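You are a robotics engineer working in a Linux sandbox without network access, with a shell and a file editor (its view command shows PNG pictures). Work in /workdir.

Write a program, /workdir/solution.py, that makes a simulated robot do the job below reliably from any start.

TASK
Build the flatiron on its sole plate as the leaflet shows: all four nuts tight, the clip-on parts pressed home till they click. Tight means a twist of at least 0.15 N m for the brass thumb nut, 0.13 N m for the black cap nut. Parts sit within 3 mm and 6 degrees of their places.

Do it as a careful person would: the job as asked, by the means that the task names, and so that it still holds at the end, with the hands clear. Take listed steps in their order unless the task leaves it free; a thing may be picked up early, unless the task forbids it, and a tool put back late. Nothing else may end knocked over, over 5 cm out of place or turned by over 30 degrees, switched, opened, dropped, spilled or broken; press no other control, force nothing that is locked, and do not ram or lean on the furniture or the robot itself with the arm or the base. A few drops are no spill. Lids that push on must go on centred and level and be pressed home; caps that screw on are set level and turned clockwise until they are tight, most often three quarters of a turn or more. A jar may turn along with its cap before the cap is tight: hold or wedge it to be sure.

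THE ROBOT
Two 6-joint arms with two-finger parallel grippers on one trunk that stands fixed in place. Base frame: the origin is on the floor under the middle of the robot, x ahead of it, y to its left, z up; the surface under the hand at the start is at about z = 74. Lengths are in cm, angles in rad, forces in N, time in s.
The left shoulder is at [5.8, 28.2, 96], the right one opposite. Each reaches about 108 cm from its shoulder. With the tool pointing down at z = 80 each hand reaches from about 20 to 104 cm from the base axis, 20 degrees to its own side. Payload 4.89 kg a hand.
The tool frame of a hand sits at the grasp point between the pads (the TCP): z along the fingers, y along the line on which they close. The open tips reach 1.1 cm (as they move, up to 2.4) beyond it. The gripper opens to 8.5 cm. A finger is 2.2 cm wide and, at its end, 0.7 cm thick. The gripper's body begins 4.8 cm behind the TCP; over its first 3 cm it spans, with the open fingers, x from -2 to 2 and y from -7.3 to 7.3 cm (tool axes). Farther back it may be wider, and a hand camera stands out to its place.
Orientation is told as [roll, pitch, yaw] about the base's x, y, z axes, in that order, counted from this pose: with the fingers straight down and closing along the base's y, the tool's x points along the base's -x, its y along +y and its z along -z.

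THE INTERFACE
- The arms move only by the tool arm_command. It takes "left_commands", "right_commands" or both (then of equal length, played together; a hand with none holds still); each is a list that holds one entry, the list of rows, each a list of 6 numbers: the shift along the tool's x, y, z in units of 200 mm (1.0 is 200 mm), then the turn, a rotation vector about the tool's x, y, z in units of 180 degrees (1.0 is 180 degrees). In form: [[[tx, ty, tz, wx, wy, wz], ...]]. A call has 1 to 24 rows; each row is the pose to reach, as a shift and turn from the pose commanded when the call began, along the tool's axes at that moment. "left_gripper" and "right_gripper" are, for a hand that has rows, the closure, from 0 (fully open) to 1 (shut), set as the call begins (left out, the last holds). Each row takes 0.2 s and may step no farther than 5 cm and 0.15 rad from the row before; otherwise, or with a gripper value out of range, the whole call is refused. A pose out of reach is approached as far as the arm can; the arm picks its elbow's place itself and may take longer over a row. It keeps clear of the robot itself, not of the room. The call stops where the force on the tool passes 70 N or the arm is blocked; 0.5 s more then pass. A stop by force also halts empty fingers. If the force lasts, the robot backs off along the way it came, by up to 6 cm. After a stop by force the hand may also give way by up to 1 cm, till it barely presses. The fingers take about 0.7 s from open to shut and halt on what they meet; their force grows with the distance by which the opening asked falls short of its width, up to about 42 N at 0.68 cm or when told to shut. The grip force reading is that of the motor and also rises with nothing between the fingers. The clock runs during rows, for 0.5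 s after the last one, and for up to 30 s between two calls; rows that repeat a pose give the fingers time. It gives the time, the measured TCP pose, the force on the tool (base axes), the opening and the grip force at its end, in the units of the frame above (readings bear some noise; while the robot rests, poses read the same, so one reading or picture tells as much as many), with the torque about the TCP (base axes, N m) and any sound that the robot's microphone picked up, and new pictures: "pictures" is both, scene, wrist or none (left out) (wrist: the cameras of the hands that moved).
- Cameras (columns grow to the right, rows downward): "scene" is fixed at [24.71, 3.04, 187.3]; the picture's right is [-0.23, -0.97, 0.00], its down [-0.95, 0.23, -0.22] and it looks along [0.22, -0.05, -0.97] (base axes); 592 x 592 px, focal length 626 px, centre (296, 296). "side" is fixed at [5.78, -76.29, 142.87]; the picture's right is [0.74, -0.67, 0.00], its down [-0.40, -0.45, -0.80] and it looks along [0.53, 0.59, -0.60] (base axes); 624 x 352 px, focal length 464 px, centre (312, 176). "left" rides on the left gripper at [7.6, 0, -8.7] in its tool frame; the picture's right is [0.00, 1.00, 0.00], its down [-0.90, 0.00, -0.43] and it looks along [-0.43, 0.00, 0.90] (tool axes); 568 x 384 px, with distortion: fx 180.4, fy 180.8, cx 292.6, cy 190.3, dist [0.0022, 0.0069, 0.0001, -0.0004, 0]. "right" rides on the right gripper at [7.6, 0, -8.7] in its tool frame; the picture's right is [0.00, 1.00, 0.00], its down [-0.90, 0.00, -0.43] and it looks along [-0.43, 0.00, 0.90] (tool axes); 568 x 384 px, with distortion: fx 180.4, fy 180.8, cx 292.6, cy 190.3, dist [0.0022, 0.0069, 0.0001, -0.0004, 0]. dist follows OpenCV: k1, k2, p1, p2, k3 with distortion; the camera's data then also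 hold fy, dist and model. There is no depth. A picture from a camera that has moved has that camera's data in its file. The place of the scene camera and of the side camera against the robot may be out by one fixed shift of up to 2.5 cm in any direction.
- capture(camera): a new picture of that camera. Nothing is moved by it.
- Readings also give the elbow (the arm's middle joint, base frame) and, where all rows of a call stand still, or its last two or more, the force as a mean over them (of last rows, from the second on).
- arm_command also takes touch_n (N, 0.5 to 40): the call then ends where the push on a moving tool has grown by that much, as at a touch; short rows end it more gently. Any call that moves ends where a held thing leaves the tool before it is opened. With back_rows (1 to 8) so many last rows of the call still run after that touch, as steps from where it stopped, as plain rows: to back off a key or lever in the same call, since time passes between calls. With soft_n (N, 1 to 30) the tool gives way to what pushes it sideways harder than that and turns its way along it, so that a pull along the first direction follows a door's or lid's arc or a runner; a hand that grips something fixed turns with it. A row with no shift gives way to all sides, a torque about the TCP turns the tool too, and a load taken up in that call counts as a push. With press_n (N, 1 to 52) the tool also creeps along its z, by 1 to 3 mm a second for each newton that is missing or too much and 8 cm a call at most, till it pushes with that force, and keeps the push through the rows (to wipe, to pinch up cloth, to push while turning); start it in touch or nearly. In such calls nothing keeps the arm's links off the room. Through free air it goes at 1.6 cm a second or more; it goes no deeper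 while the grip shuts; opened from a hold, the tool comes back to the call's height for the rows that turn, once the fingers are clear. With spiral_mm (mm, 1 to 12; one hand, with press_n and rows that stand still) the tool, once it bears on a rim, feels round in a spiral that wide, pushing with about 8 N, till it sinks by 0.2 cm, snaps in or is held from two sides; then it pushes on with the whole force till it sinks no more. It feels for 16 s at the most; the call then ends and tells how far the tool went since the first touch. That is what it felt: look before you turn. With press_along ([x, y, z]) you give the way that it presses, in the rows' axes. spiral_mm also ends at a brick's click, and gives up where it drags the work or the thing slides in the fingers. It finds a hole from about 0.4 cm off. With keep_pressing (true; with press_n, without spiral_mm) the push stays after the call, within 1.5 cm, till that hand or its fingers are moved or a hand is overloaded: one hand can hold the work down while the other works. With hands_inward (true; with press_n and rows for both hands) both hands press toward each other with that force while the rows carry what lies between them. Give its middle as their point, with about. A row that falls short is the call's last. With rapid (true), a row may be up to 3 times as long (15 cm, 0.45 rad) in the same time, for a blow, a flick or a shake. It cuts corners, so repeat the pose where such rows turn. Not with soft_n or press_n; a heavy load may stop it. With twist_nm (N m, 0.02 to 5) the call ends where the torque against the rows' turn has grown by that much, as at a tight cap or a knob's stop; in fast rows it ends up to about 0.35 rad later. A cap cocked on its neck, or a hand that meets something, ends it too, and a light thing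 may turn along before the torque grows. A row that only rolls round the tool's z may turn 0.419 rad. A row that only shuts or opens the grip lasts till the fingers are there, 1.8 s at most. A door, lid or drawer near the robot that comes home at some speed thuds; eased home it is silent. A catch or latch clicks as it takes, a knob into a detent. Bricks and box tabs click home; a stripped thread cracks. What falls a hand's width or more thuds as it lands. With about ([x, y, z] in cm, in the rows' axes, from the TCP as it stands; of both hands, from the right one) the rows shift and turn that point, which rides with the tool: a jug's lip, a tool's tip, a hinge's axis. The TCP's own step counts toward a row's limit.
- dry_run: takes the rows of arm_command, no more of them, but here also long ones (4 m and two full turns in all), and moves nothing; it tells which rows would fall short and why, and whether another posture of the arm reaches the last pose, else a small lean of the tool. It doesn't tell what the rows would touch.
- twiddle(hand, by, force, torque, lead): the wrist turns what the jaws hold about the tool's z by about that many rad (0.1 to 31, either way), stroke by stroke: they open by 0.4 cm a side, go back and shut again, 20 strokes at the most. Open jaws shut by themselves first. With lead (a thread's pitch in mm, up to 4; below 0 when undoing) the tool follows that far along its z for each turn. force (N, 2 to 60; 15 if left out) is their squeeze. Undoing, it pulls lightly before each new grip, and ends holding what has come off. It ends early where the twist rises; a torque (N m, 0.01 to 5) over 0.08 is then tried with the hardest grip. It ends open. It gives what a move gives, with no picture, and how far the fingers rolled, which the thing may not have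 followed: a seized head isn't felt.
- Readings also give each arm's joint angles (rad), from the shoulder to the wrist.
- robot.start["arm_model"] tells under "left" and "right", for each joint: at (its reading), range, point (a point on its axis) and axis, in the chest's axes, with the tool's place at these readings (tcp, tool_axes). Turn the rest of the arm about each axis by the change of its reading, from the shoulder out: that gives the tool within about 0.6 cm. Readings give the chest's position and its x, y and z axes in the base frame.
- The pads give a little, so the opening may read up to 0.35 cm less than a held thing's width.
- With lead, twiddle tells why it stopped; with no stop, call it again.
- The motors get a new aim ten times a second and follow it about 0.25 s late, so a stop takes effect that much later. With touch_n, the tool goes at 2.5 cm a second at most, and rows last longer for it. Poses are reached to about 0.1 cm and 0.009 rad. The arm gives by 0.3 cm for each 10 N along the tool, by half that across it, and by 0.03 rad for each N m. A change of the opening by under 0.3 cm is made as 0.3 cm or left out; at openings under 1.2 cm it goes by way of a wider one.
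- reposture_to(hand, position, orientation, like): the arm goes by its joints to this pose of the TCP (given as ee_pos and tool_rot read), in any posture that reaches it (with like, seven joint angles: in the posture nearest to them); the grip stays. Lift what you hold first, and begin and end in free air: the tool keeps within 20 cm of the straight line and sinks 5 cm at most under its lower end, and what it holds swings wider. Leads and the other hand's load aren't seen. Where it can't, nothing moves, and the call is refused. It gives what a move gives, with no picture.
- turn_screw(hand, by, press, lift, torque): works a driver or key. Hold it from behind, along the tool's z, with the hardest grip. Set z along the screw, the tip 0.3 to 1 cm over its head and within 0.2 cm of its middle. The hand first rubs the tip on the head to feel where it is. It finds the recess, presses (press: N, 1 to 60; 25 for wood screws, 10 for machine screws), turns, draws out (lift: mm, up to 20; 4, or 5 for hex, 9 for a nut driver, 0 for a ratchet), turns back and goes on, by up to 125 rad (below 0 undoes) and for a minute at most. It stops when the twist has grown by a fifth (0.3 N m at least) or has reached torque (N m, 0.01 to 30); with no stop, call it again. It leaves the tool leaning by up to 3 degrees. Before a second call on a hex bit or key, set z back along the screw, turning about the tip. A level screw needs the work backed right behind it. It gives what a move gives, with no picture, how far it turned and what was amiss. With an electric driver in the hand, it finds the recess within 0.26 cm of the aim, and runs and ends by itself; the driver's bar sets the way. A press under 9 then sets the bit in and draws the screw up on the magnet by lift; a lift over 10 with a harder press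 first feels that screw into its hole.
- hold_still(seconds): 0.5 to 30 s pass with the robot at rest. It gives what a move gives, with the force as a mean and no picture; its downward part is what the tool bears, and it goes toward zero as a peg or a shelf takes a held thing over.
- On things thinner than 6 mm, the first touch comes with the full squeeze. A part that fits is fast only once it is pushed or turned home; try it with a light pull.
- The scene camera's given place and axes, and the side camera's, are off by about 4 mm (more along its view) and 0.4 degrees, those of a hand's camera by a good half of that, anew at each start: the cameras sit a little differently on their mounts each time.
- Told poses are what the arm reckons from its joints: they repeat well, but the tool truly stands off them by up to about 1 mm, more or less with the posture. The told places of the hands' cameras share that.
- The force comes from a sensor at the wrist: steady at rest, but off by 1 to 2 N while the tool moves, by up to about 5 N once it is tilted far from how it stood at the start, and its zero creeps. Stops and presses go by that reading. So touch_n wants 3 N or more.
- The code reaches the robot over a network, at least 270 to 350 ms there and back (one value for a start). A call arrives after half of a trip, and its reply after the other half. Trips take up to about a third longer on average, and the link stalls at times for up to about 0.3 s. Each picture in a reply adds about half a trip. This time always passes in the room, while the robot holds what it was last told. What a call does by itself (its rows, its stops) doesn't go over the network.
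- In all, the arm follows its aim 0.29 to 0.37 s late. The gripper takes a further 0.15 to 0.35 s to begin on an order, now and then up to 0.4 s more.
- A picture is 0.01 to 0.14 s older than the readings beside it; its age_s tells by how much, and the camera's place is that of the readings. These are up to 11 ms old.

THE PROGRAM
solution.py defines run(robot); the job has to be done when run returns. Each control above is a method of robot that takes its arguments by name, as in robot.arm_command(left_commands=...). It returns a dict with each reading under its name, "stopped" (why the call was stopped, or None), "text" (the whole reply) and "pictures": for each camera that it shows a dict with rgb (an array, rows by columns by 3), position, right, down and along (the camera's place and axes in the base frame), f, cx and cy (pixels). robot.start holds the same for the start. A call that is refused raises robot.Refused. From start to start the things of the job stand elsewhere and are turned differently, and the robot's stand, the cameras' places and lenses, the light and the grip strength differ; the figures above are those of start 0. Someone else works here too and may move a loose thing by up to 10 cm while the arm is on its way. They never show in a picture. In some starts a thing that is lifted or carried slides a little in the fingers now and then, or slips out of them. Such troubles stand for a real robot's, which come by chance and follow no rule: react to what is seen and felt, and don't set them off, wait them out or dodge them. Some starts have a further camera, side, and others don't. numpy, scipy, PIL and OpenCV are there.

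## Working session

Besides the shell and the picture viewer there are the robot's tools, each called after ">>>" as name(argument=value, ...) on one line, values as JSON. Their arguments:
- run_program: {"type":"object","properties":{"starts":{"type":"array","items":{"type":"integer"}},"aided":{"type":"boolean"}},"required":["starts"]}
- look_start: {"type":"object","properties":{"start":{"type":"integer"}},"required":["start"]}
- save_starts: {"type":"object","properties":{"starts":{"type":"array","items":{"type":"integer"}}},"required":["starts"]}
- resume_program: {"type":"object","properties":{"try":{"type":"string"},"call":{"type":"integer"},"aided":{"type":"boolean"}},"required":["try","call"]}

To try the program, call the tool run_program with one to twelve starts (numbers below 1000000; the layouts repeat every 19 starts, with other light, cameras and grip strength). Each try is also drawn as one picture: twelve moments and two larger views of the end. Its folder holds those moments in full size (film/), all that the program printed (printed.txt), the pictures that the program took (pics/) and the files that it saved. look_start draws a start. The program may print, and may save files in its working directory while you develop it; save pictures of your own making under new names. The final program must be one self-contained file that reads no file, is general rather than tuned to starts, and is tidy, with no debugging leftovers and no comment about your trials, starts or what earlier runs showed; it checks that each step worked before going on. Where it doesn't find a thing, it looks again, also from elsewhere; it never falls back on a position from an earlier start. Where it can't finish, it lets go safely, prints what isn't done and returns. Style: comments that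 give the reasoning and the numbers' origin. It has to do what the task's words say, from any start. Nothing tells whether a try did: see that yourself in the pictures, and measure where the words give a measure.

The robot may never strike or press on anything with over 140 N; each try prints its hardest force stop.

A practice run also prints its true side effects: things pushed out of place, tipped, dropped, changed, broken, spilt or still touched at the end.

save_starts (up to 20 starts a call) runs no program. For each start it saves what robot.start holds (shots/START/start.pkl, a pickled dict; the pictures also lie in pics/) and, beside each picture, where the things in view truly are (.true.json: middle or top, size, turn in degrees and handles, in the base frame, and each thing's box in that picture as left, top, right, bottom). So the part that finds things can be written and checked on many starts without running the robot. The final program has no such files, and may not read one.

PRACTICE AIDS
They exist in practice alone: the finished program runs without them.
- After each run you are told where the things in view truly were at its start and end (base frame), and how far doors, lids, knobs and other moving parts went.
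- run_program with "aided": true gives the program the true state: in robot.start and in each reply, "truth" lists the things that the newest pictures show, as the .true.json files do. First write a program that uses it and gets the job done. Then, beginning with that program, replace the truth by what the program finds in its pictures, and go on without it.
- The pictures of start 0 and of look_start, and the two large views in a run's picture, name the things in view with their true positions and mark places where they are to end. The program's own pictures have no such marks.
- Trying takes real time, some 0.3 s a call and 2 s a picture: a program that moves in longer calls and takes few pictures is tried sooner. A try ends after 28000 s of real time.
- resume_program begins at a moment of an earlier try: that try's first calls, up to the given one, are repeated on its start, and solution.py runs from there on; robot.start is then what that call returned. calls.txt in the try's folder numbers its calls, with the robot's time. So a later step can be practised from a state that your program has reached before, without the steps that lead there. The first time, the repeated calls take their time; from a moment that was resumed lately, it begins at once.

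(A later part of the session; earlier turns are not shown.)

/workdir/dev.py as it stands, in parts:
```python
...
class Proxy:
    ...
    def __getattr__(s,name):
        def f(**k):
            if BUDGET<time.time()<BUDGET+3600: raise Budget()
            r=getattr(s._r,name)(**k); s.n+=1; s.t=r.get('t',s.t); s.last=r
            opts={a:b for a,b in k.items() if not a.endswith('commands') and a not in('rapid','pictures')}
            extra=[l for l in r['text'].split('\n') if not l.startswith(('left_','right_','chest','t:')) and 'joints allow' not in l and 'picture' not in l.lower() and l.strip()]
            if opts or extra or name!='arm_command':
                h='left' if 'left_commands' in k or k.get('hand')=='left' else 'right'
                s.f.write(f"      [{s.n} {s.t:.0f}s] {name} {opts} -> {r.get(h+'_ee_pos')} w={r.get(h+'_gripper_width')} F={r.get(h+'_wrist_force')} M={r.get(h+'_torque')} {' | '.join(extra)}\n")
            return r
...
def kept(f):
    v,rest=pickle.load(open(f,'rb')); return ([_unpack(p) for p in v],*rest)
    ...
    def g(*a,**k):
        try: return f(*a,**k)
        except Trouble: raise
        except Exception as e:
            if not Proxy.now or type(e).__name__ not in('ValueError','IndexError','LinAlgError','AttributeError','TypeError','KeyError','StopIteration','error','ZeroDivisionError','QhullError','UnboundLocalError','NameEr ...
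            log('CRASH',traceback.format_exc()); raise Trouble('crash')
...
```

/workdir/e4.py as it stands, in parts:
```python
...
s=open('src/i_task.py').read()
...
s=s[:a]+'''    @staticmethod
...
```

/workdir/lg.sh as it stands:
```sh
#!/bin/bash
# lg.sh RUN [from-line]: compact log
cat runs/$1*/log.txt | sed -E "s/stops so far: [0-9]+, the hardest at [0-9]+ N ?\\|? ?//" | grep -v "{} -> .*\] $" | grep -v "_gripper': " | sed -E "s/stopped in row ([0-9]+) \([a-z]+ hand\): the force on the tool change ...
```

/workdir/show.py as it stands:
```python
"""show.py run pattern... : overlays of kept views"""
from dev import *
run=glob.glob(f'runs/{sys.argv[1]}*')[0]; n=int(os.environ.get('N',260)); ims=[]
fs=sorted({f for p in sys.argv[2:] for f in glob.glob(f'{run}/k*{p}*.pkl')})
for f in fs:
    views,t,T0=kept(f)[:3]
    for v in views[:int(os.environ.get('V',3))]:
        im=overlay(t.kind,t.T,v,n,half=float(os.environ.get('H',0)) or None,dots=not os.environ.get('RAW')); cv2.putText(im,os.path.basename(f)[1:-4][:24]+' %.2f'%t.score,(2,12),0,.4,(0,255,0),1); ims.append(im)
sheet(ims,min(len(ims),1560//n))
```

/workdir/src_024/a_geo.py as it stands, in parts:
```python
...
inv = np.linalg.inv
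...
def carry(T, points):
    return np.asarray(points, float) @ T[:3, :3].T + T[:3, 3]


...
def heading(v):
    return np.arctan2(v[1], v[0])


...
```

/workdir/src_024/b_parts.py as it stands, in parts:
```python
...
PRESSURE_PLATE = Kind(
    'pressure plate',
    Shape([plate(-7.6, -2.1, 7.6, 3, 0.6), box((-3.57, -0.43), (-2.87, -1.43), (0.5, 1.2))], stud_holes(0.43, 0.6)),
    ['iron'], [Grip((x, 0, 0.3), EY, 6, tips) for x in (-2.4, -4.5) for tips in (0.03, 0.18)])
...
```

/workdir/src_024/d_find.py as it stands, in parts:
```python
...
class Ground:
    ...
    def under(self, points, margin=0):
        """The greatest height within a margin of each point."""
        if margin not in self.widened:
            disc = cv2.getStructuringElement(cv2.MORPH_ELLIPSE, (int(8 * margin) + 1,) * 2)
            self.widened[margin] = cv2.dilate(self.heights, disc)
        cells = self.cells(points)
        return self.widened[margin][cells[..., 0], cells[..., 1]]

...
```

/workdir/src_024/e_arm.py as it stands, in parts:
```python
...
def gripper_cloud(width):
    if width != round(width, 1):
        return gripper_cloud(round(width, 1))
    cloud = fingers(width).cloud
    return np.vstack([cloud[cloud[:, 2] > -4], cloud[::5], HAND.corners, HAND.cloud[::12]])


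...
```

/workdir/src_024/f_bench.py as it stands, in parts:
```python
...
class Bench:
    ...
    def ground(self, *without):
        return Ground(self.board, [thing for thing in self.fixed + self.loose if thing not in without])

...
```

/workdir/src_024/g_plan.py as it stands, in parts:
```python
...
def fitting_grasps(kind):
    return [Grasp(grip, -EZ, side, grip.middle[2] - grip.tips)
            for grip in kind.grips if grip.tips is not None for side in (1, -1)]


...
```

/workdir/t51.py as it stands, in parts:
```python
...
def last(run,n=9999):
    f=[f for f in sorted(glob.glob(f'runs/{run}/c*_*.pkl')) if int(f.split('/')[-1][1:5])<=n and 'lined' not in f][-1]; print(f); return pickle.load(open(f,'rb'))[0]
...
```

```bash
cd /workdir; for r in 142 143 148 151; do echo == $r; ./lg.sh 024_start$r | grep -n -B2 -A4 "shut on nothing" | cut -c1-420; done
```

```text
== 142
226-  [770 2220s] twiddle {'by': 12.0, 'lead': 0.8, 'torque': 0.195} -> [62.6, 11.69, 82.91] w=2.84 F=[0.4, -0.8, -0.1] M=[0.11, 0.02, 0.02] fingers rolled: 12.008 | strokes: 6
227-  [774 2240s] twiddle {'by': 12.0, 'lead': 0.8, 'torque': 0.195} -> [62.52, 11.68, 82.93] w=2.81 F=[0.6, -0.8, -0.4] M=[0.11, 0.04, 0.03] fingers rolled: 1.361 | strokes: 3 | stopped: the twist at the wrist rose to the torque asked for
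228:  [779 2270s] twiddle {'by': 12.0, 'lead': 0.8, 'torque': 0.195} -> [62.59, 11.65, 83.77] w=0.0 F=[0.0, -0.5, 0.7] M=[0.06, -0.04, 0.03] fingers rolled: 0.0 | strokes: 2 | stopped: the grip shut on nothing
229-  [783 2276s] twiddle {'by': 12.0, 'lead': 0.8, 'torque': 0.195} -> [62.28, 11.44, 83.79] w=0.0 F=[0.8, -0.3, 0.0] M=[0.02, 0.09, 0.03] fingers rolled: 0.0 | strokes: 0 | stopped: the jaws are shut, and hold nothing
230-  [787 2283s] twiddle {'by': 12.0, 'lead': 0.8, 'torque': 0.195} -> [62.14, 11.41, 83.82] w=0.0 F=[0.0, -0.8, 0.0] M=[0.08, -0.07, 0.02] fingers rolled: 0.0 | strokes: 0 | stopped: the jaws are shut, and hold nothing
231-  [791 2289s] twiddle {'by': 12.0, 'lead': 0.8, 'torque': 0.195} -> [62.07, 11.38, 83.79] w=0.0 F=[0.2, -0.8, 0.0] M=[0.1, 0.03, 0.01] fingers rolled: 0.0 | strokes: 0 | stopped: the jaws are shut, and hold nothing
232-  [795 2295s] twiddle {'by': 12.0, 'lead': 0.8, 'torque': 0.195} -> [62.05, 11.4, 83.79] w=0.0 F=[0.8, -0.1, 0.1] M=[0.0, 0.09, 0.01] fingers rolled: 0.0 | strokes: 0 | stopped: the jaws are shut, and hold nothing
== 143
65-  [245 729s] twiddle {'by': 12.0, 'lead': 0.8, 'torque': 0.22499999999999998} -> [67.4, -3.27, 79.89] w=3.24 F=[-1.0, -0.4, 0.9] M=[0.06, -0.12, 0.0] fingers rolled: 12.008 | strokes: 5
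66-  [248 779s] twiddle {'by': 12.0, 'lead': 0.8, 'torque': 0.22499999999999998} -> [67.32, -3.26, 79.97] w=3.12 F=[0.0, -0.3, 1.7] M=[0.05, 0.02, 0.01] fingers rolled: 12.008 | strokes: 5
67:  [253 816s] twiddle {'by': 12.0, 'lead': 0.8, 'torque': 0.22499999999999998} -> [67.44, -3.29, 80.45] w=0.45 F=[-0.3, -0.3, 0.9] M=[0.02, -0.06, 0.02] fingers rolled: 1.85 | strokes: 3 | stopped: the grip shut on nothing
68-  [257 890s] twiddle {'by': 12.0, 'lead': 0.8, 'torque': 0.22499999999999998} -> [67.36, -3.26, 80.48] w=1.29 F=[-0.4, 0.2, 1.8] M=[-0.02, -0.03, 0.02] fingers rolled: 7.069 | strokes: 9
69-  [261 956s] twiddle {'by': 12.0, 'lead': 0.8, 'torque': 0.22499999999999998} -> [67.39, -3.24, 80.47] w=1.29 F=[-0.9, -0.3, 1.8] M=[0.06, -0.12, 0.02] fingers rolled: 9.076 | strokes: 9
70-[266 966s] TROUBLE the brass nut neither tightens nor comes off
71-[268 969s] resync [0.121 0.102 1.108] 0.012 moved 0.010
== 148
50-  [196 494s] twiddle {'by': 12.0, 'lead': 0.8, 'torque': 0.22499999999999998} -> [62.42, -17.16, 80.08] w=3.28 F=[0.0, -0.8, 0.3] M=[0.1, -0.02, 0.0] fingers rolled: 12.008 | strokes: 5
51-  [201 548s] twiddle {'by': 12.0, 'lead': 0.8, 'torque': 0.22499999999999998} -> [62.41, -17.17, 80.13] w=3.28 F=[0.0, -0.6, -0.1] M=[0.09, 0.0, 0.01] fingers rolled: 12.008 | strokes: 5
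52:  [206 585s] twiddle {'by': 12.0, 'lead': 0.8, 'torque': 0.22499999999999998} -> [62.5, -17.12, 80.56] w=0.43 F=[-0.4, -1.2, -0.3] M=[0.16, -0.07, 0.02] fingers rolled: 1.693 | strokes: 3 | stopped: the grip shut on nothing
53-  [210 663s] twiddle {'by': 12.0, 'lead': 0.8, 'torque': 0.22499999999999998} -> [62.51, -17.19, 80.6] w=1.28 F=[-0.1, -0.5, 0.3] M=[0.08, -0.02, 0.0] fingers rolled: 10.228 | strokes: 10
54-  [214 748s] twiddle {'by': 12.0, 'lead': 0.8, 'torque': 0.22499999999999998} -> [62.47, -17.15, 80.62] w=1.28 F=[-0.3, -0.2, -0.1] M=[0.01, -0.04, 0.0] fingers rolled: 7.435 | strokes: 9
55-[218 757s] TROUBLE the brass nut neither tightens nor comes off
56-[219 758s] resync [ 0.05 -0.09  0.38] 0.005 moved 0.028
== 151
60-  [206 542s] twiddle {'by': 12.0, 'lead': 0.8, 'torque': 0.22499999999999998} -> [62.36, -12.01, 79.99] w=3.28 F=[0.1, 0.0, 0.1] M=[0.01, 0.02, -0.02] fingers rolled: 12.008 | strokes: 5
61-  [211 568s] twiddle {'by': 12.0, 'lead': 0.8, 'torque': 0.22499999999999998} -> [62.43, -12.08, 80.14] w=3.13 F=[0.3, 0.1, 0.1] M=[0.0, 0.07, -0.02] fingers rolled: 2.025 | strokes: 3 | stopped: the twist at the wrist rose to the torque asked for
62:  [215 590s] twiddle {'by': 12.0, 'lead': 0.8, 'torque': 0.22499999999999998} -> [62.46, -12.11, 80.48] w=0.43 F=[0.4, -0.5, 0.4] M=[0.08, 0.04, 0.0] fingers rolled: 0.0 | strokes: 1 | stopped: the grip shut on nothing
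63-  [219 660s] twiddle {'by': 12.0, 'lead': 0.8, 'torque': 0.22499999999999998} -> [62.39, -12.14, 80.58] w=1.28 F=[-0.1, 0.0, 0.2] M=[0.01, 0.01, -0.01] fingers rolled: 7.522 | strokes: 9
64-  [223 733s] twiddle {'by': 12.0, 'lead': 0.8, 'torque': 0.22499999999999998} -> [62.38, -12.09, 80.56] w=1.28 F=[0.1, 0.0, -0.3] M=[0.01, 0.03, -0.02] fingers rolled: 7.54 | strokes: 9
65-[227 741s] TROUBLE the brass nut neither tightens nor comes off
66-[228 742s] resync [ 0.223 -0.017  0.98 ] 0.005 moved 0.010
```

```bash
cd /workdir; python t51.py 2>&1 | tail -40
```

```text
runs/024_start137/c0321_placed.pkl
[('sole plate', array([ 67.361, -12.752,  75.501])), ('heating element', array([ 67.404, -12.709,  75.677])), ('insulating plate', array([ 67.384, -12.707,  76.071])), ('pressure plate', array([ 67.377, -12.771,  76.455])), ('brass nut', array([ 67.493, -17.243,  77.1  ])), ('brass nut', array([67.421, -8.359, 76.981])), ('terminal block', array([67.373, -6.152, 76.901]))] [ 65.215 -10.748  77.341]
left 0.01138825082064443 [ 0.55  -0.75   0.302] None
left 0.01138825082064443 [ 0.55  -0.75   0.302] None
right 0.01138825082064443 [ 0.55  -0.75   0.302] None
right 0.01138825082064443 [ 0.55  -0.75   0.302] None
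runs/024_start140/c0722_placed.pkl
2.6217854022979736 left [ 81.606 -15.911  77.23 ] [ 0.677  0.129 -0.724]
[ 79.23 -16.33  79.79] [ 0.675  0.125 -0.728]
[ 0.658  1.203  0.829  2.593  2.108 -2.449]
[[  5.99   42.     95.99 ]
 [ -2.449  31.082  95.99 ]
 [ 36.947  17.194 111.264]
 [ 64.715  -4.271  93.798]
 [ 56.947 -14.321  93.798]
 [ 70.388 -18.247  91.851]]
[[ 0.     0.    -1.   ]
 [ 0.612  0.791  0.   ]
 [ 0.612  0.791  0.   ]
 [-0.612 -0.791  0.   ]
 [ 0.67  -0.518  0.532]
 [-0.675 -0.125  0.728]]
2 3 8.282663449655553 29 handle [66.561 -4.341 85.724] [64.715 -4.271 93.798]
3 4 8.282663449655553 0 handle [66.561 -4.341 85.724] [64.715 -4.271 93.798]
4 5 6.414253206415309 23 lamp [ 67.555 -14.653  86.474] [ 67.607 -17.435  92.254]
[91.841 -2.376 74.   ]
```

```bash
cd /workdir; for r in 135 137 140 141 142 143 145 146 147 148 149; do echo == $r; grep -A7 "hover fuse" runs/024_start$r/log.txt | sed -E "s/stops so far: [0-9]+, the hardest at [0-9]+ N ?\\|? ?//; s/arm_command //; s/ M=\[[^]]*\]//" | grep -v "{} ->" | grep -E "touch_n|gripper|held|TROUB" | head -8 | cut -c1-150; grep "inspect fuse" runs/024_start$r/log.txt | head -1 | cut -c1-150; done; grep -h "blocked" runs/024_start140/log.txt | head -3 | cut -c1-500
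```

```text
== 135
      [381 1137s] {'touch_n': 5.0} -> [40.53, -10.54, 78.4] w=2.23 F=[0.4, 0.3, 0.6] 
      [382 1138s] {'left_gripper': 1.0} -> [40.52, -10.54, 78.45] w=0.89 F=[-0.5, 0.2, 2.9] 
[384 1142s] held fuse 0.467 0.530 shift [ 0.006 -0.001  0.042] turn [ 0.    -0.005 -0.   ]
[390 1153s] held fuse 0.579 0.584 shift [ 0.004 -0.001 -0.002] turn [ 0.    -0.004 -0.   ]
      [394 1160s] {'touch_n': 5.0} -> [50.36, -10.83, 80.28] w=0.89 F=[1.3, 1.0, 1.3] stopped in row 10 (left hand): the force on the tool changed by 
[377 1127s] inspect fuse 0.872 was 0.853 moved 0.057 [ 40.476 -10.521  76.157] tilt 0.000
== 137
      [332 990s] {'touch_n': 5.0} -> [55.5, -10.52, 78.4] w=2.24 F=[-0.3, -0.5, 0.2] 
      [333 992s] {'left_gripper': 1.0} -> [55.47, -10.54, 78.54] w=0.9 F=[-0.8, -0.5, 2.3] 
[335 995s] held fuse 0.506 0.598 shift [-0.014 -0.     0.082] turn [ 0.     0.008 -0.   ]
      [337 1002s] {'touch_n': 5.0} -> [54.93, -14.34, 77.75] w=0.9 F=[0.6, -0.5, 1.4] 
      [338 1004s] {'left_gripper': 0.731764705882353} -> [54.89, -14.34, 77.71] w=2.24 F=[0.0, -0.4, 0.4] 
      [351 1058s] {'touch_n': 5.0} -> [54.71, -14.3, 77.53] w=2.27 F=[0.5, 0.8, -0.1] 
      [352 1060s] {'right_gripper': 1.0} -> [54.71, -14.3, 77.54] w=0.9 F=[0.7, 0.8, -0.1] 
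[354 1064s] held fuse 0.572 0.579 shift [-0.003  0.003  0.008] turn [-0.     0.003  0.   ]
[328 952s] inspect fuse 0.853 was 0.611 moved 0.101 [ 55.5   -10.513  76.23 ] tilt 0.000
== 140
      [324 992s] {'touch_n': 5.0} -> [55.49, -5.58, 78.5] w=2.28 F=[0.5, -0.9, 0.5] 
      [325 994s] {'left_gripper': 1.0} -> [55.58, -5.6, 78.9] w=0.0 F=[0.0, -0.2, 10.9] 
[325 994s] TROUBLE the fingers missed the fuse
      [327 998s] {'left_gripper': 0.9294117647058824} -> [55.54, -5.57, 78.98] w=0.6 F=[0.0, -0.3, 0.6] 
      [368 1087s] {'touch_n': 5.0} -> [55.46, -5.4, 78.35] w=2.28 F=[0.2, -0.4, 1.2] 
      [369 1089s] {'left_gripper': 1.0} -> [55.48, -5.43, 78.4] w=0.89 F=[-0.1, 0.0, 2.5] 
[371 1093s] held fuse 0.533 0.687 shift [ 0.003 -0.001  0.058] turn [ 0.    -0.002  0.   ]
[378 1111s] held fuse 0.571 0.597 shift [ 0.003 -0.002  0.005] turn [ 0.    -0.003 -0.   ]
[320 983s] inspect fuse 0.911 was 0.837 moved 0.093 [55.495 -5.496 76.158] tilt 0.000
== 141
      [348 1004s] {'touch_n': 5.0} -> [50.44, -5.64, 78.37] w=2.28 F=[-0.5, 0.4, -0.7] 
      [349 1006s] {'left_gripper': 1.0} -> [50.43, -5.64, 78.4] w=0.87 F=[-0.8, 0.6, 0.1] 
[351 1009s] held fuse 0.526 0.583 shift [-0.005  0.001  0.052] turn [-0.     0.006  0.   ]
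[357 1020s] held fuse 0.583 0.599 shift [-0.001 -0.001  0.023] turn [-0.     0.001 -0.   ]
      [361 1027s] {'touch_n': 5.0} -> [60.31, -5.83, 80.08] w=0.87 F=[0.3, -0.3, -0.8] stopped in row 11 (left hand): the force on the tool changed by
[344 995s] inspect fuse 0.865 was 0.800 moved 0.072 [50.452 -5.561 76.126] tilt 0.000
== 142
      [404 1184s] {'touch_n': 5.0} -> [50.44, 9.56, 78.44] w=2.28 F=[0.0, -1.1, -0.6] 
      [405 1186s] {'left_gripper': 1.0} -> [50.44, 9.56, 78.49] w=0.84 F=[-0.1, -0.9, 0.3] 
[407 1189s] held fuse 0.586 0.590 shift [ 0.003 -0.    -0.007] turn [ 0.    -0.003 -0.   ]
[412 1198s] TROUBLE the fuse slipped out of the fingers
      [414 1201s] {'left_gripper': 0.9294117647058824} -> [60.26, 9.24, 83.19] w=0.6 F=[0.0, -0.8, -0.9] 
      [458 1292s] {'touch_n': 5.0} -> [62.03, 7.22, 80.05] w=2.28 F=[-0.5, -1.0, -0.6] 
      [459 1294s] {'left_gripper': 1.0} -> [62.15, 7.18, 80.38] w=0.0 F=[1.5, -2.0, 5.8] 
[459 1294s] TROUBLE the fingers missed the fuse
[400 1175s] inspect fuse 0.864 was 0.854 moved 0.107 [50.48   9.509 76.178] tilt 0.000
== 143
      [379 1220s] {'touch_n': 5.0} -> [55.52, -5.56, 78.42] w=2.25 F=[0.1, 0.7, 0.1] 
      [380 1222s] {'left_gripper': 1.0} -> [55.51, -5.56, 78.45] w=0.87 F=[0.0, 0.9, 1.7] 
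[382 1226s] held fuse 0.560 0.592 shift [-0.006 -0.    -0.019] turn [0.    0.005 0.   ]
[388 1236s] held fuse 0.560 0.564 shift [-0.003 -0.003 -0.002] turn [-0.     0.002 -0.   ]
      [392 1243s] {'touch_n': 5.0} -> [65.36, -5.73, 80.15] w=0.87 F=[0.3, -0.4, -0.6] stopped in row 11 (left hand): the force on the tool changed by
[375 1211s] inspect fuse 0.864 was 0.858 moved 0.082 [55.491 -5.497 76.102] tilt 0.000
== 145
      [420 1236s] {'touch_n': 5.0} -> [40.56, 4.45, 78.44] w=2.28 F=[-0.2, -0.4, 0.5] 
      [421 1238s] {'left_gripper': 1.0} -> [40.56, 4.45, 78.49] w=0.84 F=[-0.8, 0.0, 1.4] 
[423 1241s] held fuse 0.530 0.604 shift [-0.014 -0.002 -0.026] turn [ 0.     0.004 -0.   ]
[429 1252s] held fuse 0.603 0.612 shift [-0.002 -0.003 -0.001] turn [-0.     0.003 -0.001]
      [433 1258s] {'touch_n': 5.0} -> [50.35, 4.32, 80.22] w=0.8 F=[0.0, -0.3, -0.6] stopped in row 10 (left hand): the force on the tool changed by a
[416 1227s] inspect fuse 0.928 was 0.835 moved 0.126 [40.522  4.502 76.166] tilt 0.000
== 146
      [331 979s] {'touch_n': 5.0} -> [50.5, -0.51, 78.35] w=2.23 F=[0.7, -0.2, -0.8] 
      [332 980s] {'left_gripper': 1.0} -> [50.48, -0.49, 78.46] w=0.84 F=[-0.6, 0.0, 2.0] 
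[334 984s] held fuse 0.614 0.628 shift [-0.006 -0.002  0.018] turn [ 0.     0.006 -0.001]
[340 995s] held fuse 0.594 0.611 shift [ 0.001 -0.003  0.02 ] turn [-0.    -0.001 -0.001]
      [344 1002s] {'touch_n': 5.0} -> [60.35, -0.68, 80.11] w=0.84 F=[0.2, -1.0, -1.2] stopped in row 10 (left hand): the force on the tool changed by
[327 969s] inspect fuse 0.827 was 0.743 moved 0.065 [50.472 -0.51  76.114] tilt 0.000
== 147
      [321 968s] {'touch_n': 5.0} -> [55.55, -5.5, 78.42] w=1.92 F=[-1.0, 0.0, 0.2] 
      [322 970s] {'left_gripper': 1.0} -> [55.53, -5.51, 78.43] w=0.87 F=[-1.2, -0.2, 3.0] 
[324 974s] held fuse 0.546 0.582 shift [-0.003 -0.     0.043] turn [0.    0.003 0.   ]
[330 984s] held fuse 0.578 0.589 shift [ 0.002 -0.005  0.002] turn [ 0.    -0.002 -0.001]
      [334 992s] {'touch_n': 5.0} -> [65.43, -5.73, 80.2] w=0.87 F=[-0.9, -0.3, 0.6] stopped in row 10 (left hand): the force on the tool changed by a
[317 959s] inspect fuse 0.875 was 0.778 moved 0.057 [55.527 -5.501 76.123] tilt 0.000
== 148
      [400 1323s] {'touch_n': 5.0} -> [50.5, -10.51, 78.36] w=2.23 F=[-0.2, 0.4, 0.3] 
      [401 1325s] {'left_gripper': 1.0} -> [50.51, -10.51, 78.41] w=0.88 F=[0.7, 0.3, 2.1] 
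[403 1329s] held fuse 0.634 0.633 shift [-0.     0.001  0.005] turn [-0. -0. -0.]
[409 1340s] held fuse 0.600 0.600 shift [ 0.002 -0.001 -0.004] turn [ 0.    -0.002 -0.   ]
      [413 1347s] {'touch_n': 5.0} -> [60.37, -10.81, 80.15] w=0.88 F=[-0.1, 0.6, 1.1] stopped in row 11 (left hand): the force on the tool changed by
[396 1314s] inspect fuse 0.855 was 0.586 moved 0.055 [ 50.527 -10.491  76.156] tilt 0.000
== 149
      [336 977s] {'touch_n': 5.0} -> [50.47, -5.49, 78.36] w=2.24 F=[-0.1, 1.0, 0.9] 
      [337 978s] {'left_gripper': 1.0} -> [50.47, -5.49, 78.4] w=0.87 F=[0.6, 0.7, 2.1] 
[339 982s] held fuse 0.571 0.623 shift [0.003 0.002 0.031] turn [-0.    -0.003  0.   ]
[345 992s] held fuse 0.587 0.594 shift [ 0.004  0.002 -0.002] turn [-0.    -0.004  0.001]
      [349 998s] {'touch_n': 5.0} -> [60.37, -5.87, 80.18] w=0.87 F=[-0.2, 0.5, 0.7] stopped in row 9 (left hand): the force on the tool changed by as
[332 968s] inspect fuse 0.909 was 0.842 moved 0.012 [50.502 -5.461 76.162] tilt 0.000
      [739 2204s] arm_command {'touch_n': 5.0} -> [79.98, -16.48, 81.51] w=6.79 F=[0.6, 0.9, -0.3] M=[-0.03, 0.09, -0.1] the left forearm leant on something, up to 81 N | hardest press of base, trunk or arm so far: 80 N | stops so far: 1 | stopped in row 5 (left hand): the arm was blocked (forearm on something outside); the commanded pose is now the measured one
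      [787 2310s] arm_command {'touch_n': 5.0} -> [79.88, -16.68, 81.47] w=6.79 F=[1.5, 1.0, -0.5] M=[-0.03, 0.16, -0.11] the left forearm leant on something, up to 80 N | hardest press of base, trunk or arm so far: 80 N | stops so far: 2 | stopped in row 6 (left hand): the arm was blocked (forearm on something outside); the commanded pose is now the measured one
      [836 2420s] arm_command {'touch_n': 5.0} -> [80.13, -16.48, 81.52] w=6.79 F=[1.6, 0.9, -0.2] M=[-0.04, 0.2, -0.09] the left forearm leant on something, up to 81 N | hardest press of base, trunk or arm so far: 80 N | stops so far: 3 | stopped in row 6 (left hand): the arm was blocked (forearm on something outside); the commanded pose is now the measured one
```

```bash
cd /workdir; ./lg.sh 024_start145 | grep -n -E "pressure|TROUBLE|plan" | head -14 | cut -c1-220; ls runs/024_start145/c* | head; cat > t52.py <<'EOF'
from t51 import *
fs=sorted(glob.glob('runs/024_start145/k*inspect_pressure*'))
for f in fs:
    n=int(f.split('/')[-1][1:5]); j=last('024_start145',n); b=j.bench; st=[s for s in j.steps if not s.done][0]
    th=[t for t in b.loose if t.kind is PRESSURE_PLATE][0]; th.T=kept(f)[1].T; g=b.ground(th)
    print(f,carry(inv(b.board),th.centre),np.degrees(heading(th.T[:,0])),th.T[2,:3])
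    for gr in fitting_grasps(PRESSURE_PLATE)[::2]:
        P=th.T@gr.T; out=[]
        for w in (6,6.6,6.7,7.4):
            c=carry(P,gripper_cloud(w)); d=g.under(c)-c[:,2]; out.append(round(d.max(),2))
            if w==6.6: at=carry(inv(b.board),c[d.argmax()])
        print(gr.grip.middle,gr.grip.tips,out,at)
EOF
python t52.py; python show.py 024_start145 'inspect_pressure' >/dev/null 2>&1; echo ok
```

```text
1:[32 56s] survey 0.347 [51.394  1.843] [('heating element', 0.96), ('insulating plate', 0.62), ('pressure plate', 0.82), ('cover', 0.42), ('deck', 0.43), ('handle', 0.42)]
3:[68 131s] calibrated left pressure plate [ 0.311  0.163 -0.674] [ 0.006 -0.003 -0.002] [0.669 0.535 0.759 0.637 0.652 0.662 0.634 0.686]
4:[68 131s] survey 0.445 [50.94   1.522] [('heating element', 0.96), ('pressure plate', 0.82), ('deck', 0.92), ('handle', 0.61), ('insulating plate', 0.88), ('cover', 0.36), ('brass nut', 0.99), ('brass nut', 0.9), ('fus
6:[75 168s] plan left fit 0.323 0.202 lean [0.0, 0.0]
16:[105 227s] plan left fit 0.315 0.202 lean [0.0, 0.0]
26:[136 287s] inspect pressure plate 0.702 was 0.823 moved 0.064 [58.182 42.65  75.48 ] tilt 0.000
27:[136 287s] TROUBLE there is no way to take the pressure plate
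32:[168 371s] survey 0.459 [50.945  1.526] [('pressure plate', 0.83), ('deck', 0.89), ('cover', 0.38), ('handle', 0.56), ('brass nut', 0.95), ('brass nut', 0.95), ('terminal block', 0.6), ('fuse', 0.81), ('thermostat', 0
35:[176 402s] inspect pressure plate 0.668 was 0.835 moved 0.075 [58.185 42.659 75.461] tilt 0.000
36:[176 402s] TROUBLE there is no way to take the pressure plate
37:[207 484s] survey 0.437 [50.952  1.513] [('pressure plate', 0.79), ('deck', 0.89), ('handle', 0.64), ('cover', 0.36), ('brass nut', 1.0), ('brass nut', 0.86), ('fuse', 0.84), ('thermostat', 0.73), ('cap nut', 0.79), (
38:[214 515s] inspect pressure plate 0.690 was 0.788 moved 0.103 [58.18  42.663 75.444] tilt 0.000
39:[214 515s] plan left relocate 3.075 0.798 lean [0.0, 0.0]
40:[217 528s] hover pressure plate 0.746 [ 0.01  -0.047 -0.   ]
runs/024_start145/c0068_surveyed.pkl
runs/024_start145/c0091_lined.pkl
runs/024_start145/c0099_placed.pkl
runs/024_start145/c0121_lined.pkl
runs/024_start145/c0129_placed.pkl
runs/024_start145/c0168_surveyed.pkl
runs/024_start145/c0207_surveyed.pkl
runs/024_start145/c0249_lined.pkl
runs/024_start145/c0260_placed.pkl
runs/024_start145/c0282_lined.pkl
runs/024_start145/c0129_placed.pkl
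runs/024_start145/k0136_inspect_pressure_plate.pkl [ 7.297 41.119  0.59 ] 166.98256183794413 [0. 0. 1.]
[-2.4  0.   0.3] 0.03 [np.float64(0.91), np.float64(0.76), np.float64(0.73), np.float64(0.51)] [ 9.839 36.6    0.175]
[-2.4  0.   0.3] 0.18 [np.float64(0.76), np.float64(0.61), np.float64(0.58), np.float64(0.36)] [ 9.839 36.6    0.325]
[-4.5  0.   0.3] 0.03 [np.float64(0.91), np.float64(0.76), np.float64(0.73), np.float64(0.51)] [12.004 36.636  0.175]
[-4.5  0.   0.3] 0.18 [np.float64(0.76), np.float64(0.61), np.float64(0.58), np.float64(0.36)] [12.004 36.636  0.325]
runs/024_start145/c0168_surveyed.pkl
runs/024_start145/k0176_inspect_pressure_plate.pkl [ 7.246 41.132  0.572] 166.98440789425837 [ 0. -0.  1.]
[-2.4  0.   0.3] 0.03 [np.float64(0.93), np.float64(0.77), np.float64(0.75), np.float64(0.53)] [ 9.755 36.446  0.157]
[-2.4  0.   0.3] 0.18 [np.float64(0.78), np.float64(0.62), np.float64(0.6), np.float64(0.38)] [ 9.755 36.446  0.307]
[-4.5  0.   0.3] 0.03 [np.float64(0.93), np.float64(0.77), np.float64(0.75), np.float64(0.53)] [11.8   35.972  0.157]
[-4.5  0.   0.3] 0.18 [np.float64(0.78), np.float64(0.62), np.float64(0.6), np.float64(0.38)] [11.8   35.972  0.307]
runs/024_start145/c0207_surveyed.pkl
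runs/024_start145/k0214_inspect_pressure_plate.pkl [ 7.261 41.144  0.554] 166.95767636352352 [0. 0. 1.]
[-2.4  0.   0.3] 0.03 [np.float64(0.2), np.float64(0.79), np.float64(0.76), np.float64(0.55)] [ 9.765 36.455  0.139]
[-2.4  0.   0.3] 0.18 [np.float64(0.05), np.float64(0.64), np.float64(0.61), np.float64(0.4)] [ 9.765 36.455  0.289]
[-4.5  0.   0.3] 0.03 [np.float64(0.95), np.float64(0.79), np.float64(0.76), np.float64(0.55)] [11.929 36.491  0.139]
[-4.5  0.   0.3] 0.18 [np.float64(0.8), np.float64(0.64), np.float64(0.61), np.float64(0.4)] [11.929 36.491  0.289]
runs/024_start145/c0207_surveyed.pkl
runs/024_start145/k0232_inspect_pressure_plate.pkl [-8.382 18.289  0.6  ] 135.03877898604597 [0. 0. 1.]
[-2.4  0.   0.3] 0.03 [np.float64(-0.03), np.float64(-0.18), np.float64(-0.21), np.float64(-0.43)] [-3.079 18.642  0.185]
[-2.4  0.   0.3] 0.18 [np.float64(-0.18), np.float64(-0.33), np.float64(-0.36), np.float64(-0.58)] [-3.079 18.642  0.335]
[-4.5  0.   0.3] 0.03 [np.float64(-0.03), np.float64(-0.18), np.float64(-0.21), np.float64(-0.43)] [-1.594 17.157  0.186]
[-4.5  0.   0.3] 0.18 [np.float64(-0.18), np.float64(-0.33), np.float64(-0.36), np.float64(-0.58)] [-1.594 17.157  0.336]
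ok
```

```bash
cd /workdir; grep -h -o "stopped[^|]*" runs/02[0-4]_*/log.txt | sed -E 's/row [0-9]+/row N/; s/(left|right)/X/g; s/[0-9.]+/#/g' | sort | uniq -c | sort -rn | cut -c1-260; grep -h "TROUBLE" runs/024_*/log.txt | sed -E 's/^\[[^]]*\] //' | sort | uniq -c | sort -rn
```

```text
    347 stopped in row N (X hand): the force on the tool changed by as much as was asked; the commanded pose now lies on the row's line, as far along as the tool got
    162 stopped: the twist at the wrist rose to the torque asked for
     33 stopped in row N (X hand): it sank and bears again, or is held from two sides; the commanded pose is now the measured one
     13 stopped in row N (X hand): the held thing X the tool; the commanded pose is now the measured one
      7 stopped: the grip shut on nothing
      6 stopped: it turns too hard, or the strokes slip, at about # N m
      6 stopped in row N (X hand): the arm was blocked (forearm on something outside); the commanded pose is now the measured one
      5 stopped: the jaws are shut, and hold nothing
      4 stopped: stopped in row N (X hand): the held thing X the tool; the commanded pose is now the measured one
      1 stopped in row N (X hand): the force on the tool passed its limit at # N (the readings are from after the stop); the commanded pose is now the measured one
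      6 TROUBLE the fingers met something beside the heel rest
      3 TROUBLE the fuse does not stay upright
      3 TROUBLE the fingers missed the fuse
      3 TROUBLE the brass nut neither tightens nor comes off
      2 TROUBLE there is no way to take the pressure plate
      2 TROUBLE the fuse slipped out of the fingers
      2 TROUBLE the deck slipped out of the fingers
      1 TROUBLE there is no way to take the brass nut
      1 TROUBLE the lamp has moved
      1 TROUBLE the heel rest is not where it was
      1 TROUBLE the dial is not to be seen
      1 TROUBLE the cap nut neither tightens nor comes off
      1 TROUBLE the brass nut slipped out of the fingers
```

```bash
cd /workdir; grep -H "turns too hard" runs/02[0-4]_*/log.txt | sed -E "s/stops so far: [0-9]+, the hardest at [0-9]+ N ?\\|? ?//" | cut -c1-330; ./lg.sh 024_start142 | grep -v "^  " | sed -n '/slipped out/,$p' | head -40 | cut -c1-200
```

```text
runs/021_start125/log.txt:      [434 1845s] twiddle {'hand': 'left', 'by': 12.0, 'lead': 0.8, 'torque': 0.22499999999999998} -> [52.34, 6.8, 80.56] w=1.27 F=[-2.2, 0.1, 0.4] M=[0.0, -0.28, 0.0] fingers rolled: 3.281 | strokes: 5 | stopped: it turns too hard, or the strokes slip, at about 0.10 N m
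runs/021_start125/log.txt:      [443 1960s] twiddle {'hand': 'left', 'by': 12.0, 'lead': 0.8, 'torque': 0.22499999999999998} -> [52.36, 6.52, 80.55] w=1.27 F=[-2.3, 1.6, -0.6] M=[-0.2, -0.29, 0.01] fingers rolled: 2.932 | strokes: 5 | stopped: it turns too hard, or the strokes slip, at about 0.12 N m
runs/021_start125/log.txt:      [526 2611s] twiddle {'hand': 'left', 'by': 12.0, 'lead': 0.8, 'torque': 0.22499999999999998} -> [52.39, 6.61, 80.6] w=1.27 F=[-2.5, 1.3, -0.5] M=[-0.19, -0.31, 0.01] fingers rolled: 3.281 | strokes: 5 | stopped: it turns too hard, or the strokes slip, at about 0.10 N m
runs/021_start125/log.txt:      [530 2672s] twiddle {'hand': 'left', 'by': 12.0, 'lead': 0.8, 'torque': 0.22499999999999998} -> [52.4, 6.58, 80.59] w=1.27 F=[-2.6, 0.8, -0.1] M=[-0.11, -0.31, -0.01] fingers rolled: 6.405 | strokes: 8 | stopped: it turns too hard, or the strokes slip, at about 0.12 N m
runs/021_start125/log.txt:      [534 2720s] twiddle {'hand': 'left', 'by': 12.0, 'lead': 0.8, 'torque': 0.22499999999999998} -> [52.44, 6.58, 80.57] w=1.27 F=[-2.4, 0.1, 0.0] M=[-0.02, -0.29, -0.02] fingers rolled: 3.264 | strokes: 5 | stopped: it turns too hard, or the strokes slip, at about 0.11 N m
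runs/021_start125/log.txt:      [542 2869s] twiddle {'hand': 'left', 'by': 12.0, 'lead': 0.8, 'torque': 0.22499999999999998} -> [52.37, 6.63, 80.56] w=1.27 F=[-2.9, 0.3, -0.2] M=[-0.06, -0.35, 0.0] fingers rolled: 6.405 | strokes: 8 | stopped: it turns too hard, or the strokes slip, at about 0.11 N m
[172 347s] TROUBLE the brass nut slipped out of the fingers
[177 355s] resync [ 0.12  0.04 -0.05] 0.005 moved 0.041
[181 364s] resync [-0.12 -0.09  0.  ] 0.006 moved 0.124
[182 366s] resync [-0.1  -0.09 -0.01] 0.006 moved 0.022
[198 393s] resync [0.186 0.09  0.   ] 0.004 moved 0.037
[204 402s] survey 0.707 [61.006  6.483] [('deck', 1.02), ('handle', 0.65), ('cover', 0.5), ('brass nut', 1.03), ('brass nut', 0.67), ('terminal block', 0.6), ('fuse', 0.85), ('thermostat', 0.83), ('ca
[211 427s] inspect brass nut 1.060 was 1.026 moved 0.077 [70.397 24.167 75.502] tilt 0.000
[211 427s] plan left fit 0.006 0.005 lean [0.0, 0.0]
[214 432s] hover brass nut 1.107 [0.014 0.002 0.   ]
[218 441s] held brass nut 0.744 1.282 shift [-0.014 -0.003 -0.066] turn [-0. -0. -0.]
[222 449s] parent sole plate 0.811 [62.479  7.246 75.626] [ 0.023 -0.086  0.027] -1.570
[224 453s] held brass nut 1.254 1.266 shift [-0.007  0.004  0.006] turn [ 0.     0.002 -0.   ]
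[228 463s] lowered [-0.069 -0.03   0.516]
[254 678s] PLACED brass nut 0.846 0.847 [-0.046 -0.027 -0.   ] 0.000 other [-0.041 -0.026 -0.001]
[258 686s] resync [ 0.129 -0.138  0.141] 0.006 moved 0.030
[262 694s] inspect brass nut 0.784 was 0.673 moved 0.049 [79.257  3.42  75.071] tilt 90.000
[262 694s] plan right relocate 1.011 0.408 lean [0.0, 0.0]
[265 722s] hover brass nut 0.898 [-0.027 -0.027 -0.   ]
[269 730s] held brass nut 0.935 1.120 shift [-0.022  0.002  0.065] turn [-0.    -0.007  0.   ]
[280 752s] inspect brass nut 0.788 was 0.784 moved 0.081 [74.08   5.449 75.961] tilt 90.000
[287 770s] inspect brass nut 0.979 was 0.788 moved 0.085 [74.017  5.505 75.961] tilt 90.000
[287 770s] plan left relocate 0.281 0.752 lean [0.58, 0.63]
[290 778s] hover brass nut 0.723 [ 0.011  0.031 -0.   ]
[294 786s] held brass nut 0.768 0.935 shift [-0.019  0.001 -0.06 ] turn [ 0.001 -0.063 -0.002]
[305 809s] inspect brass nut 1.063 was 0.979 moved 0.365 [73.647  7.435 75.489] tilt 0.000
[305 809s] plan left fit 0.041 0.030 lean [0.0, 0.0]
[308 814s] hover brass nut 1.117 [ 0.034  0.024 -0.   ]
[312 823s] held brass nut 1.269 1.295 shift [-0.    -0.003 -0.013] turn [ 0.    -0.004  0.   ]
[316 831s] parent sole plate 0.769 [62.47   7.245 75.619] [-0.009 -0.002 -0.008] -1.578
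[318 835s] held brass nut 1.248 1.248 shift [ 0.     0.003 -0.003] turn [ 0. -0.  0.]
[322 844s] lowered [0.004 0.017 0.456]
[348 1068s] PLACED brass nut 0.855 0.871 [-0.054  0.014 -0.   ] 0.000 other [-0.048  0.007 -0.02 ]
[354 1078s] inspect terminal block 0.848 was 0.602 moved 0.045 [54.195 13.182 75.492] tilt 90.000
[354 1078s] plan left relocate 0.629 0.872 lean [0.94, 0.39]
[358 1088s] hover terminal block 0.529 [-0.048  0.    -0.   ]
[362 1096s] held terminal block 0.344 0.580 shift [-0.008 -0.001 -0.086] turn [ 0.     0.013 -0.   ]
[374 1123s] inspect terminal block 0.889 was 0.848 moved 0.164 [53.857 15.455 75.636] tilt 0.000
[374 1123s] plan left fit 0.070 0.248 lean [0.0, 0.0]
[377 1128s] hover terminal block 0.875 [ 0.008  0.004 -0.   ]
[381 1136s] held terminal block 0.519 0.700 shift [-0.02  -0.001 -0.053] turn [-0.001  0.003  0.002]
```

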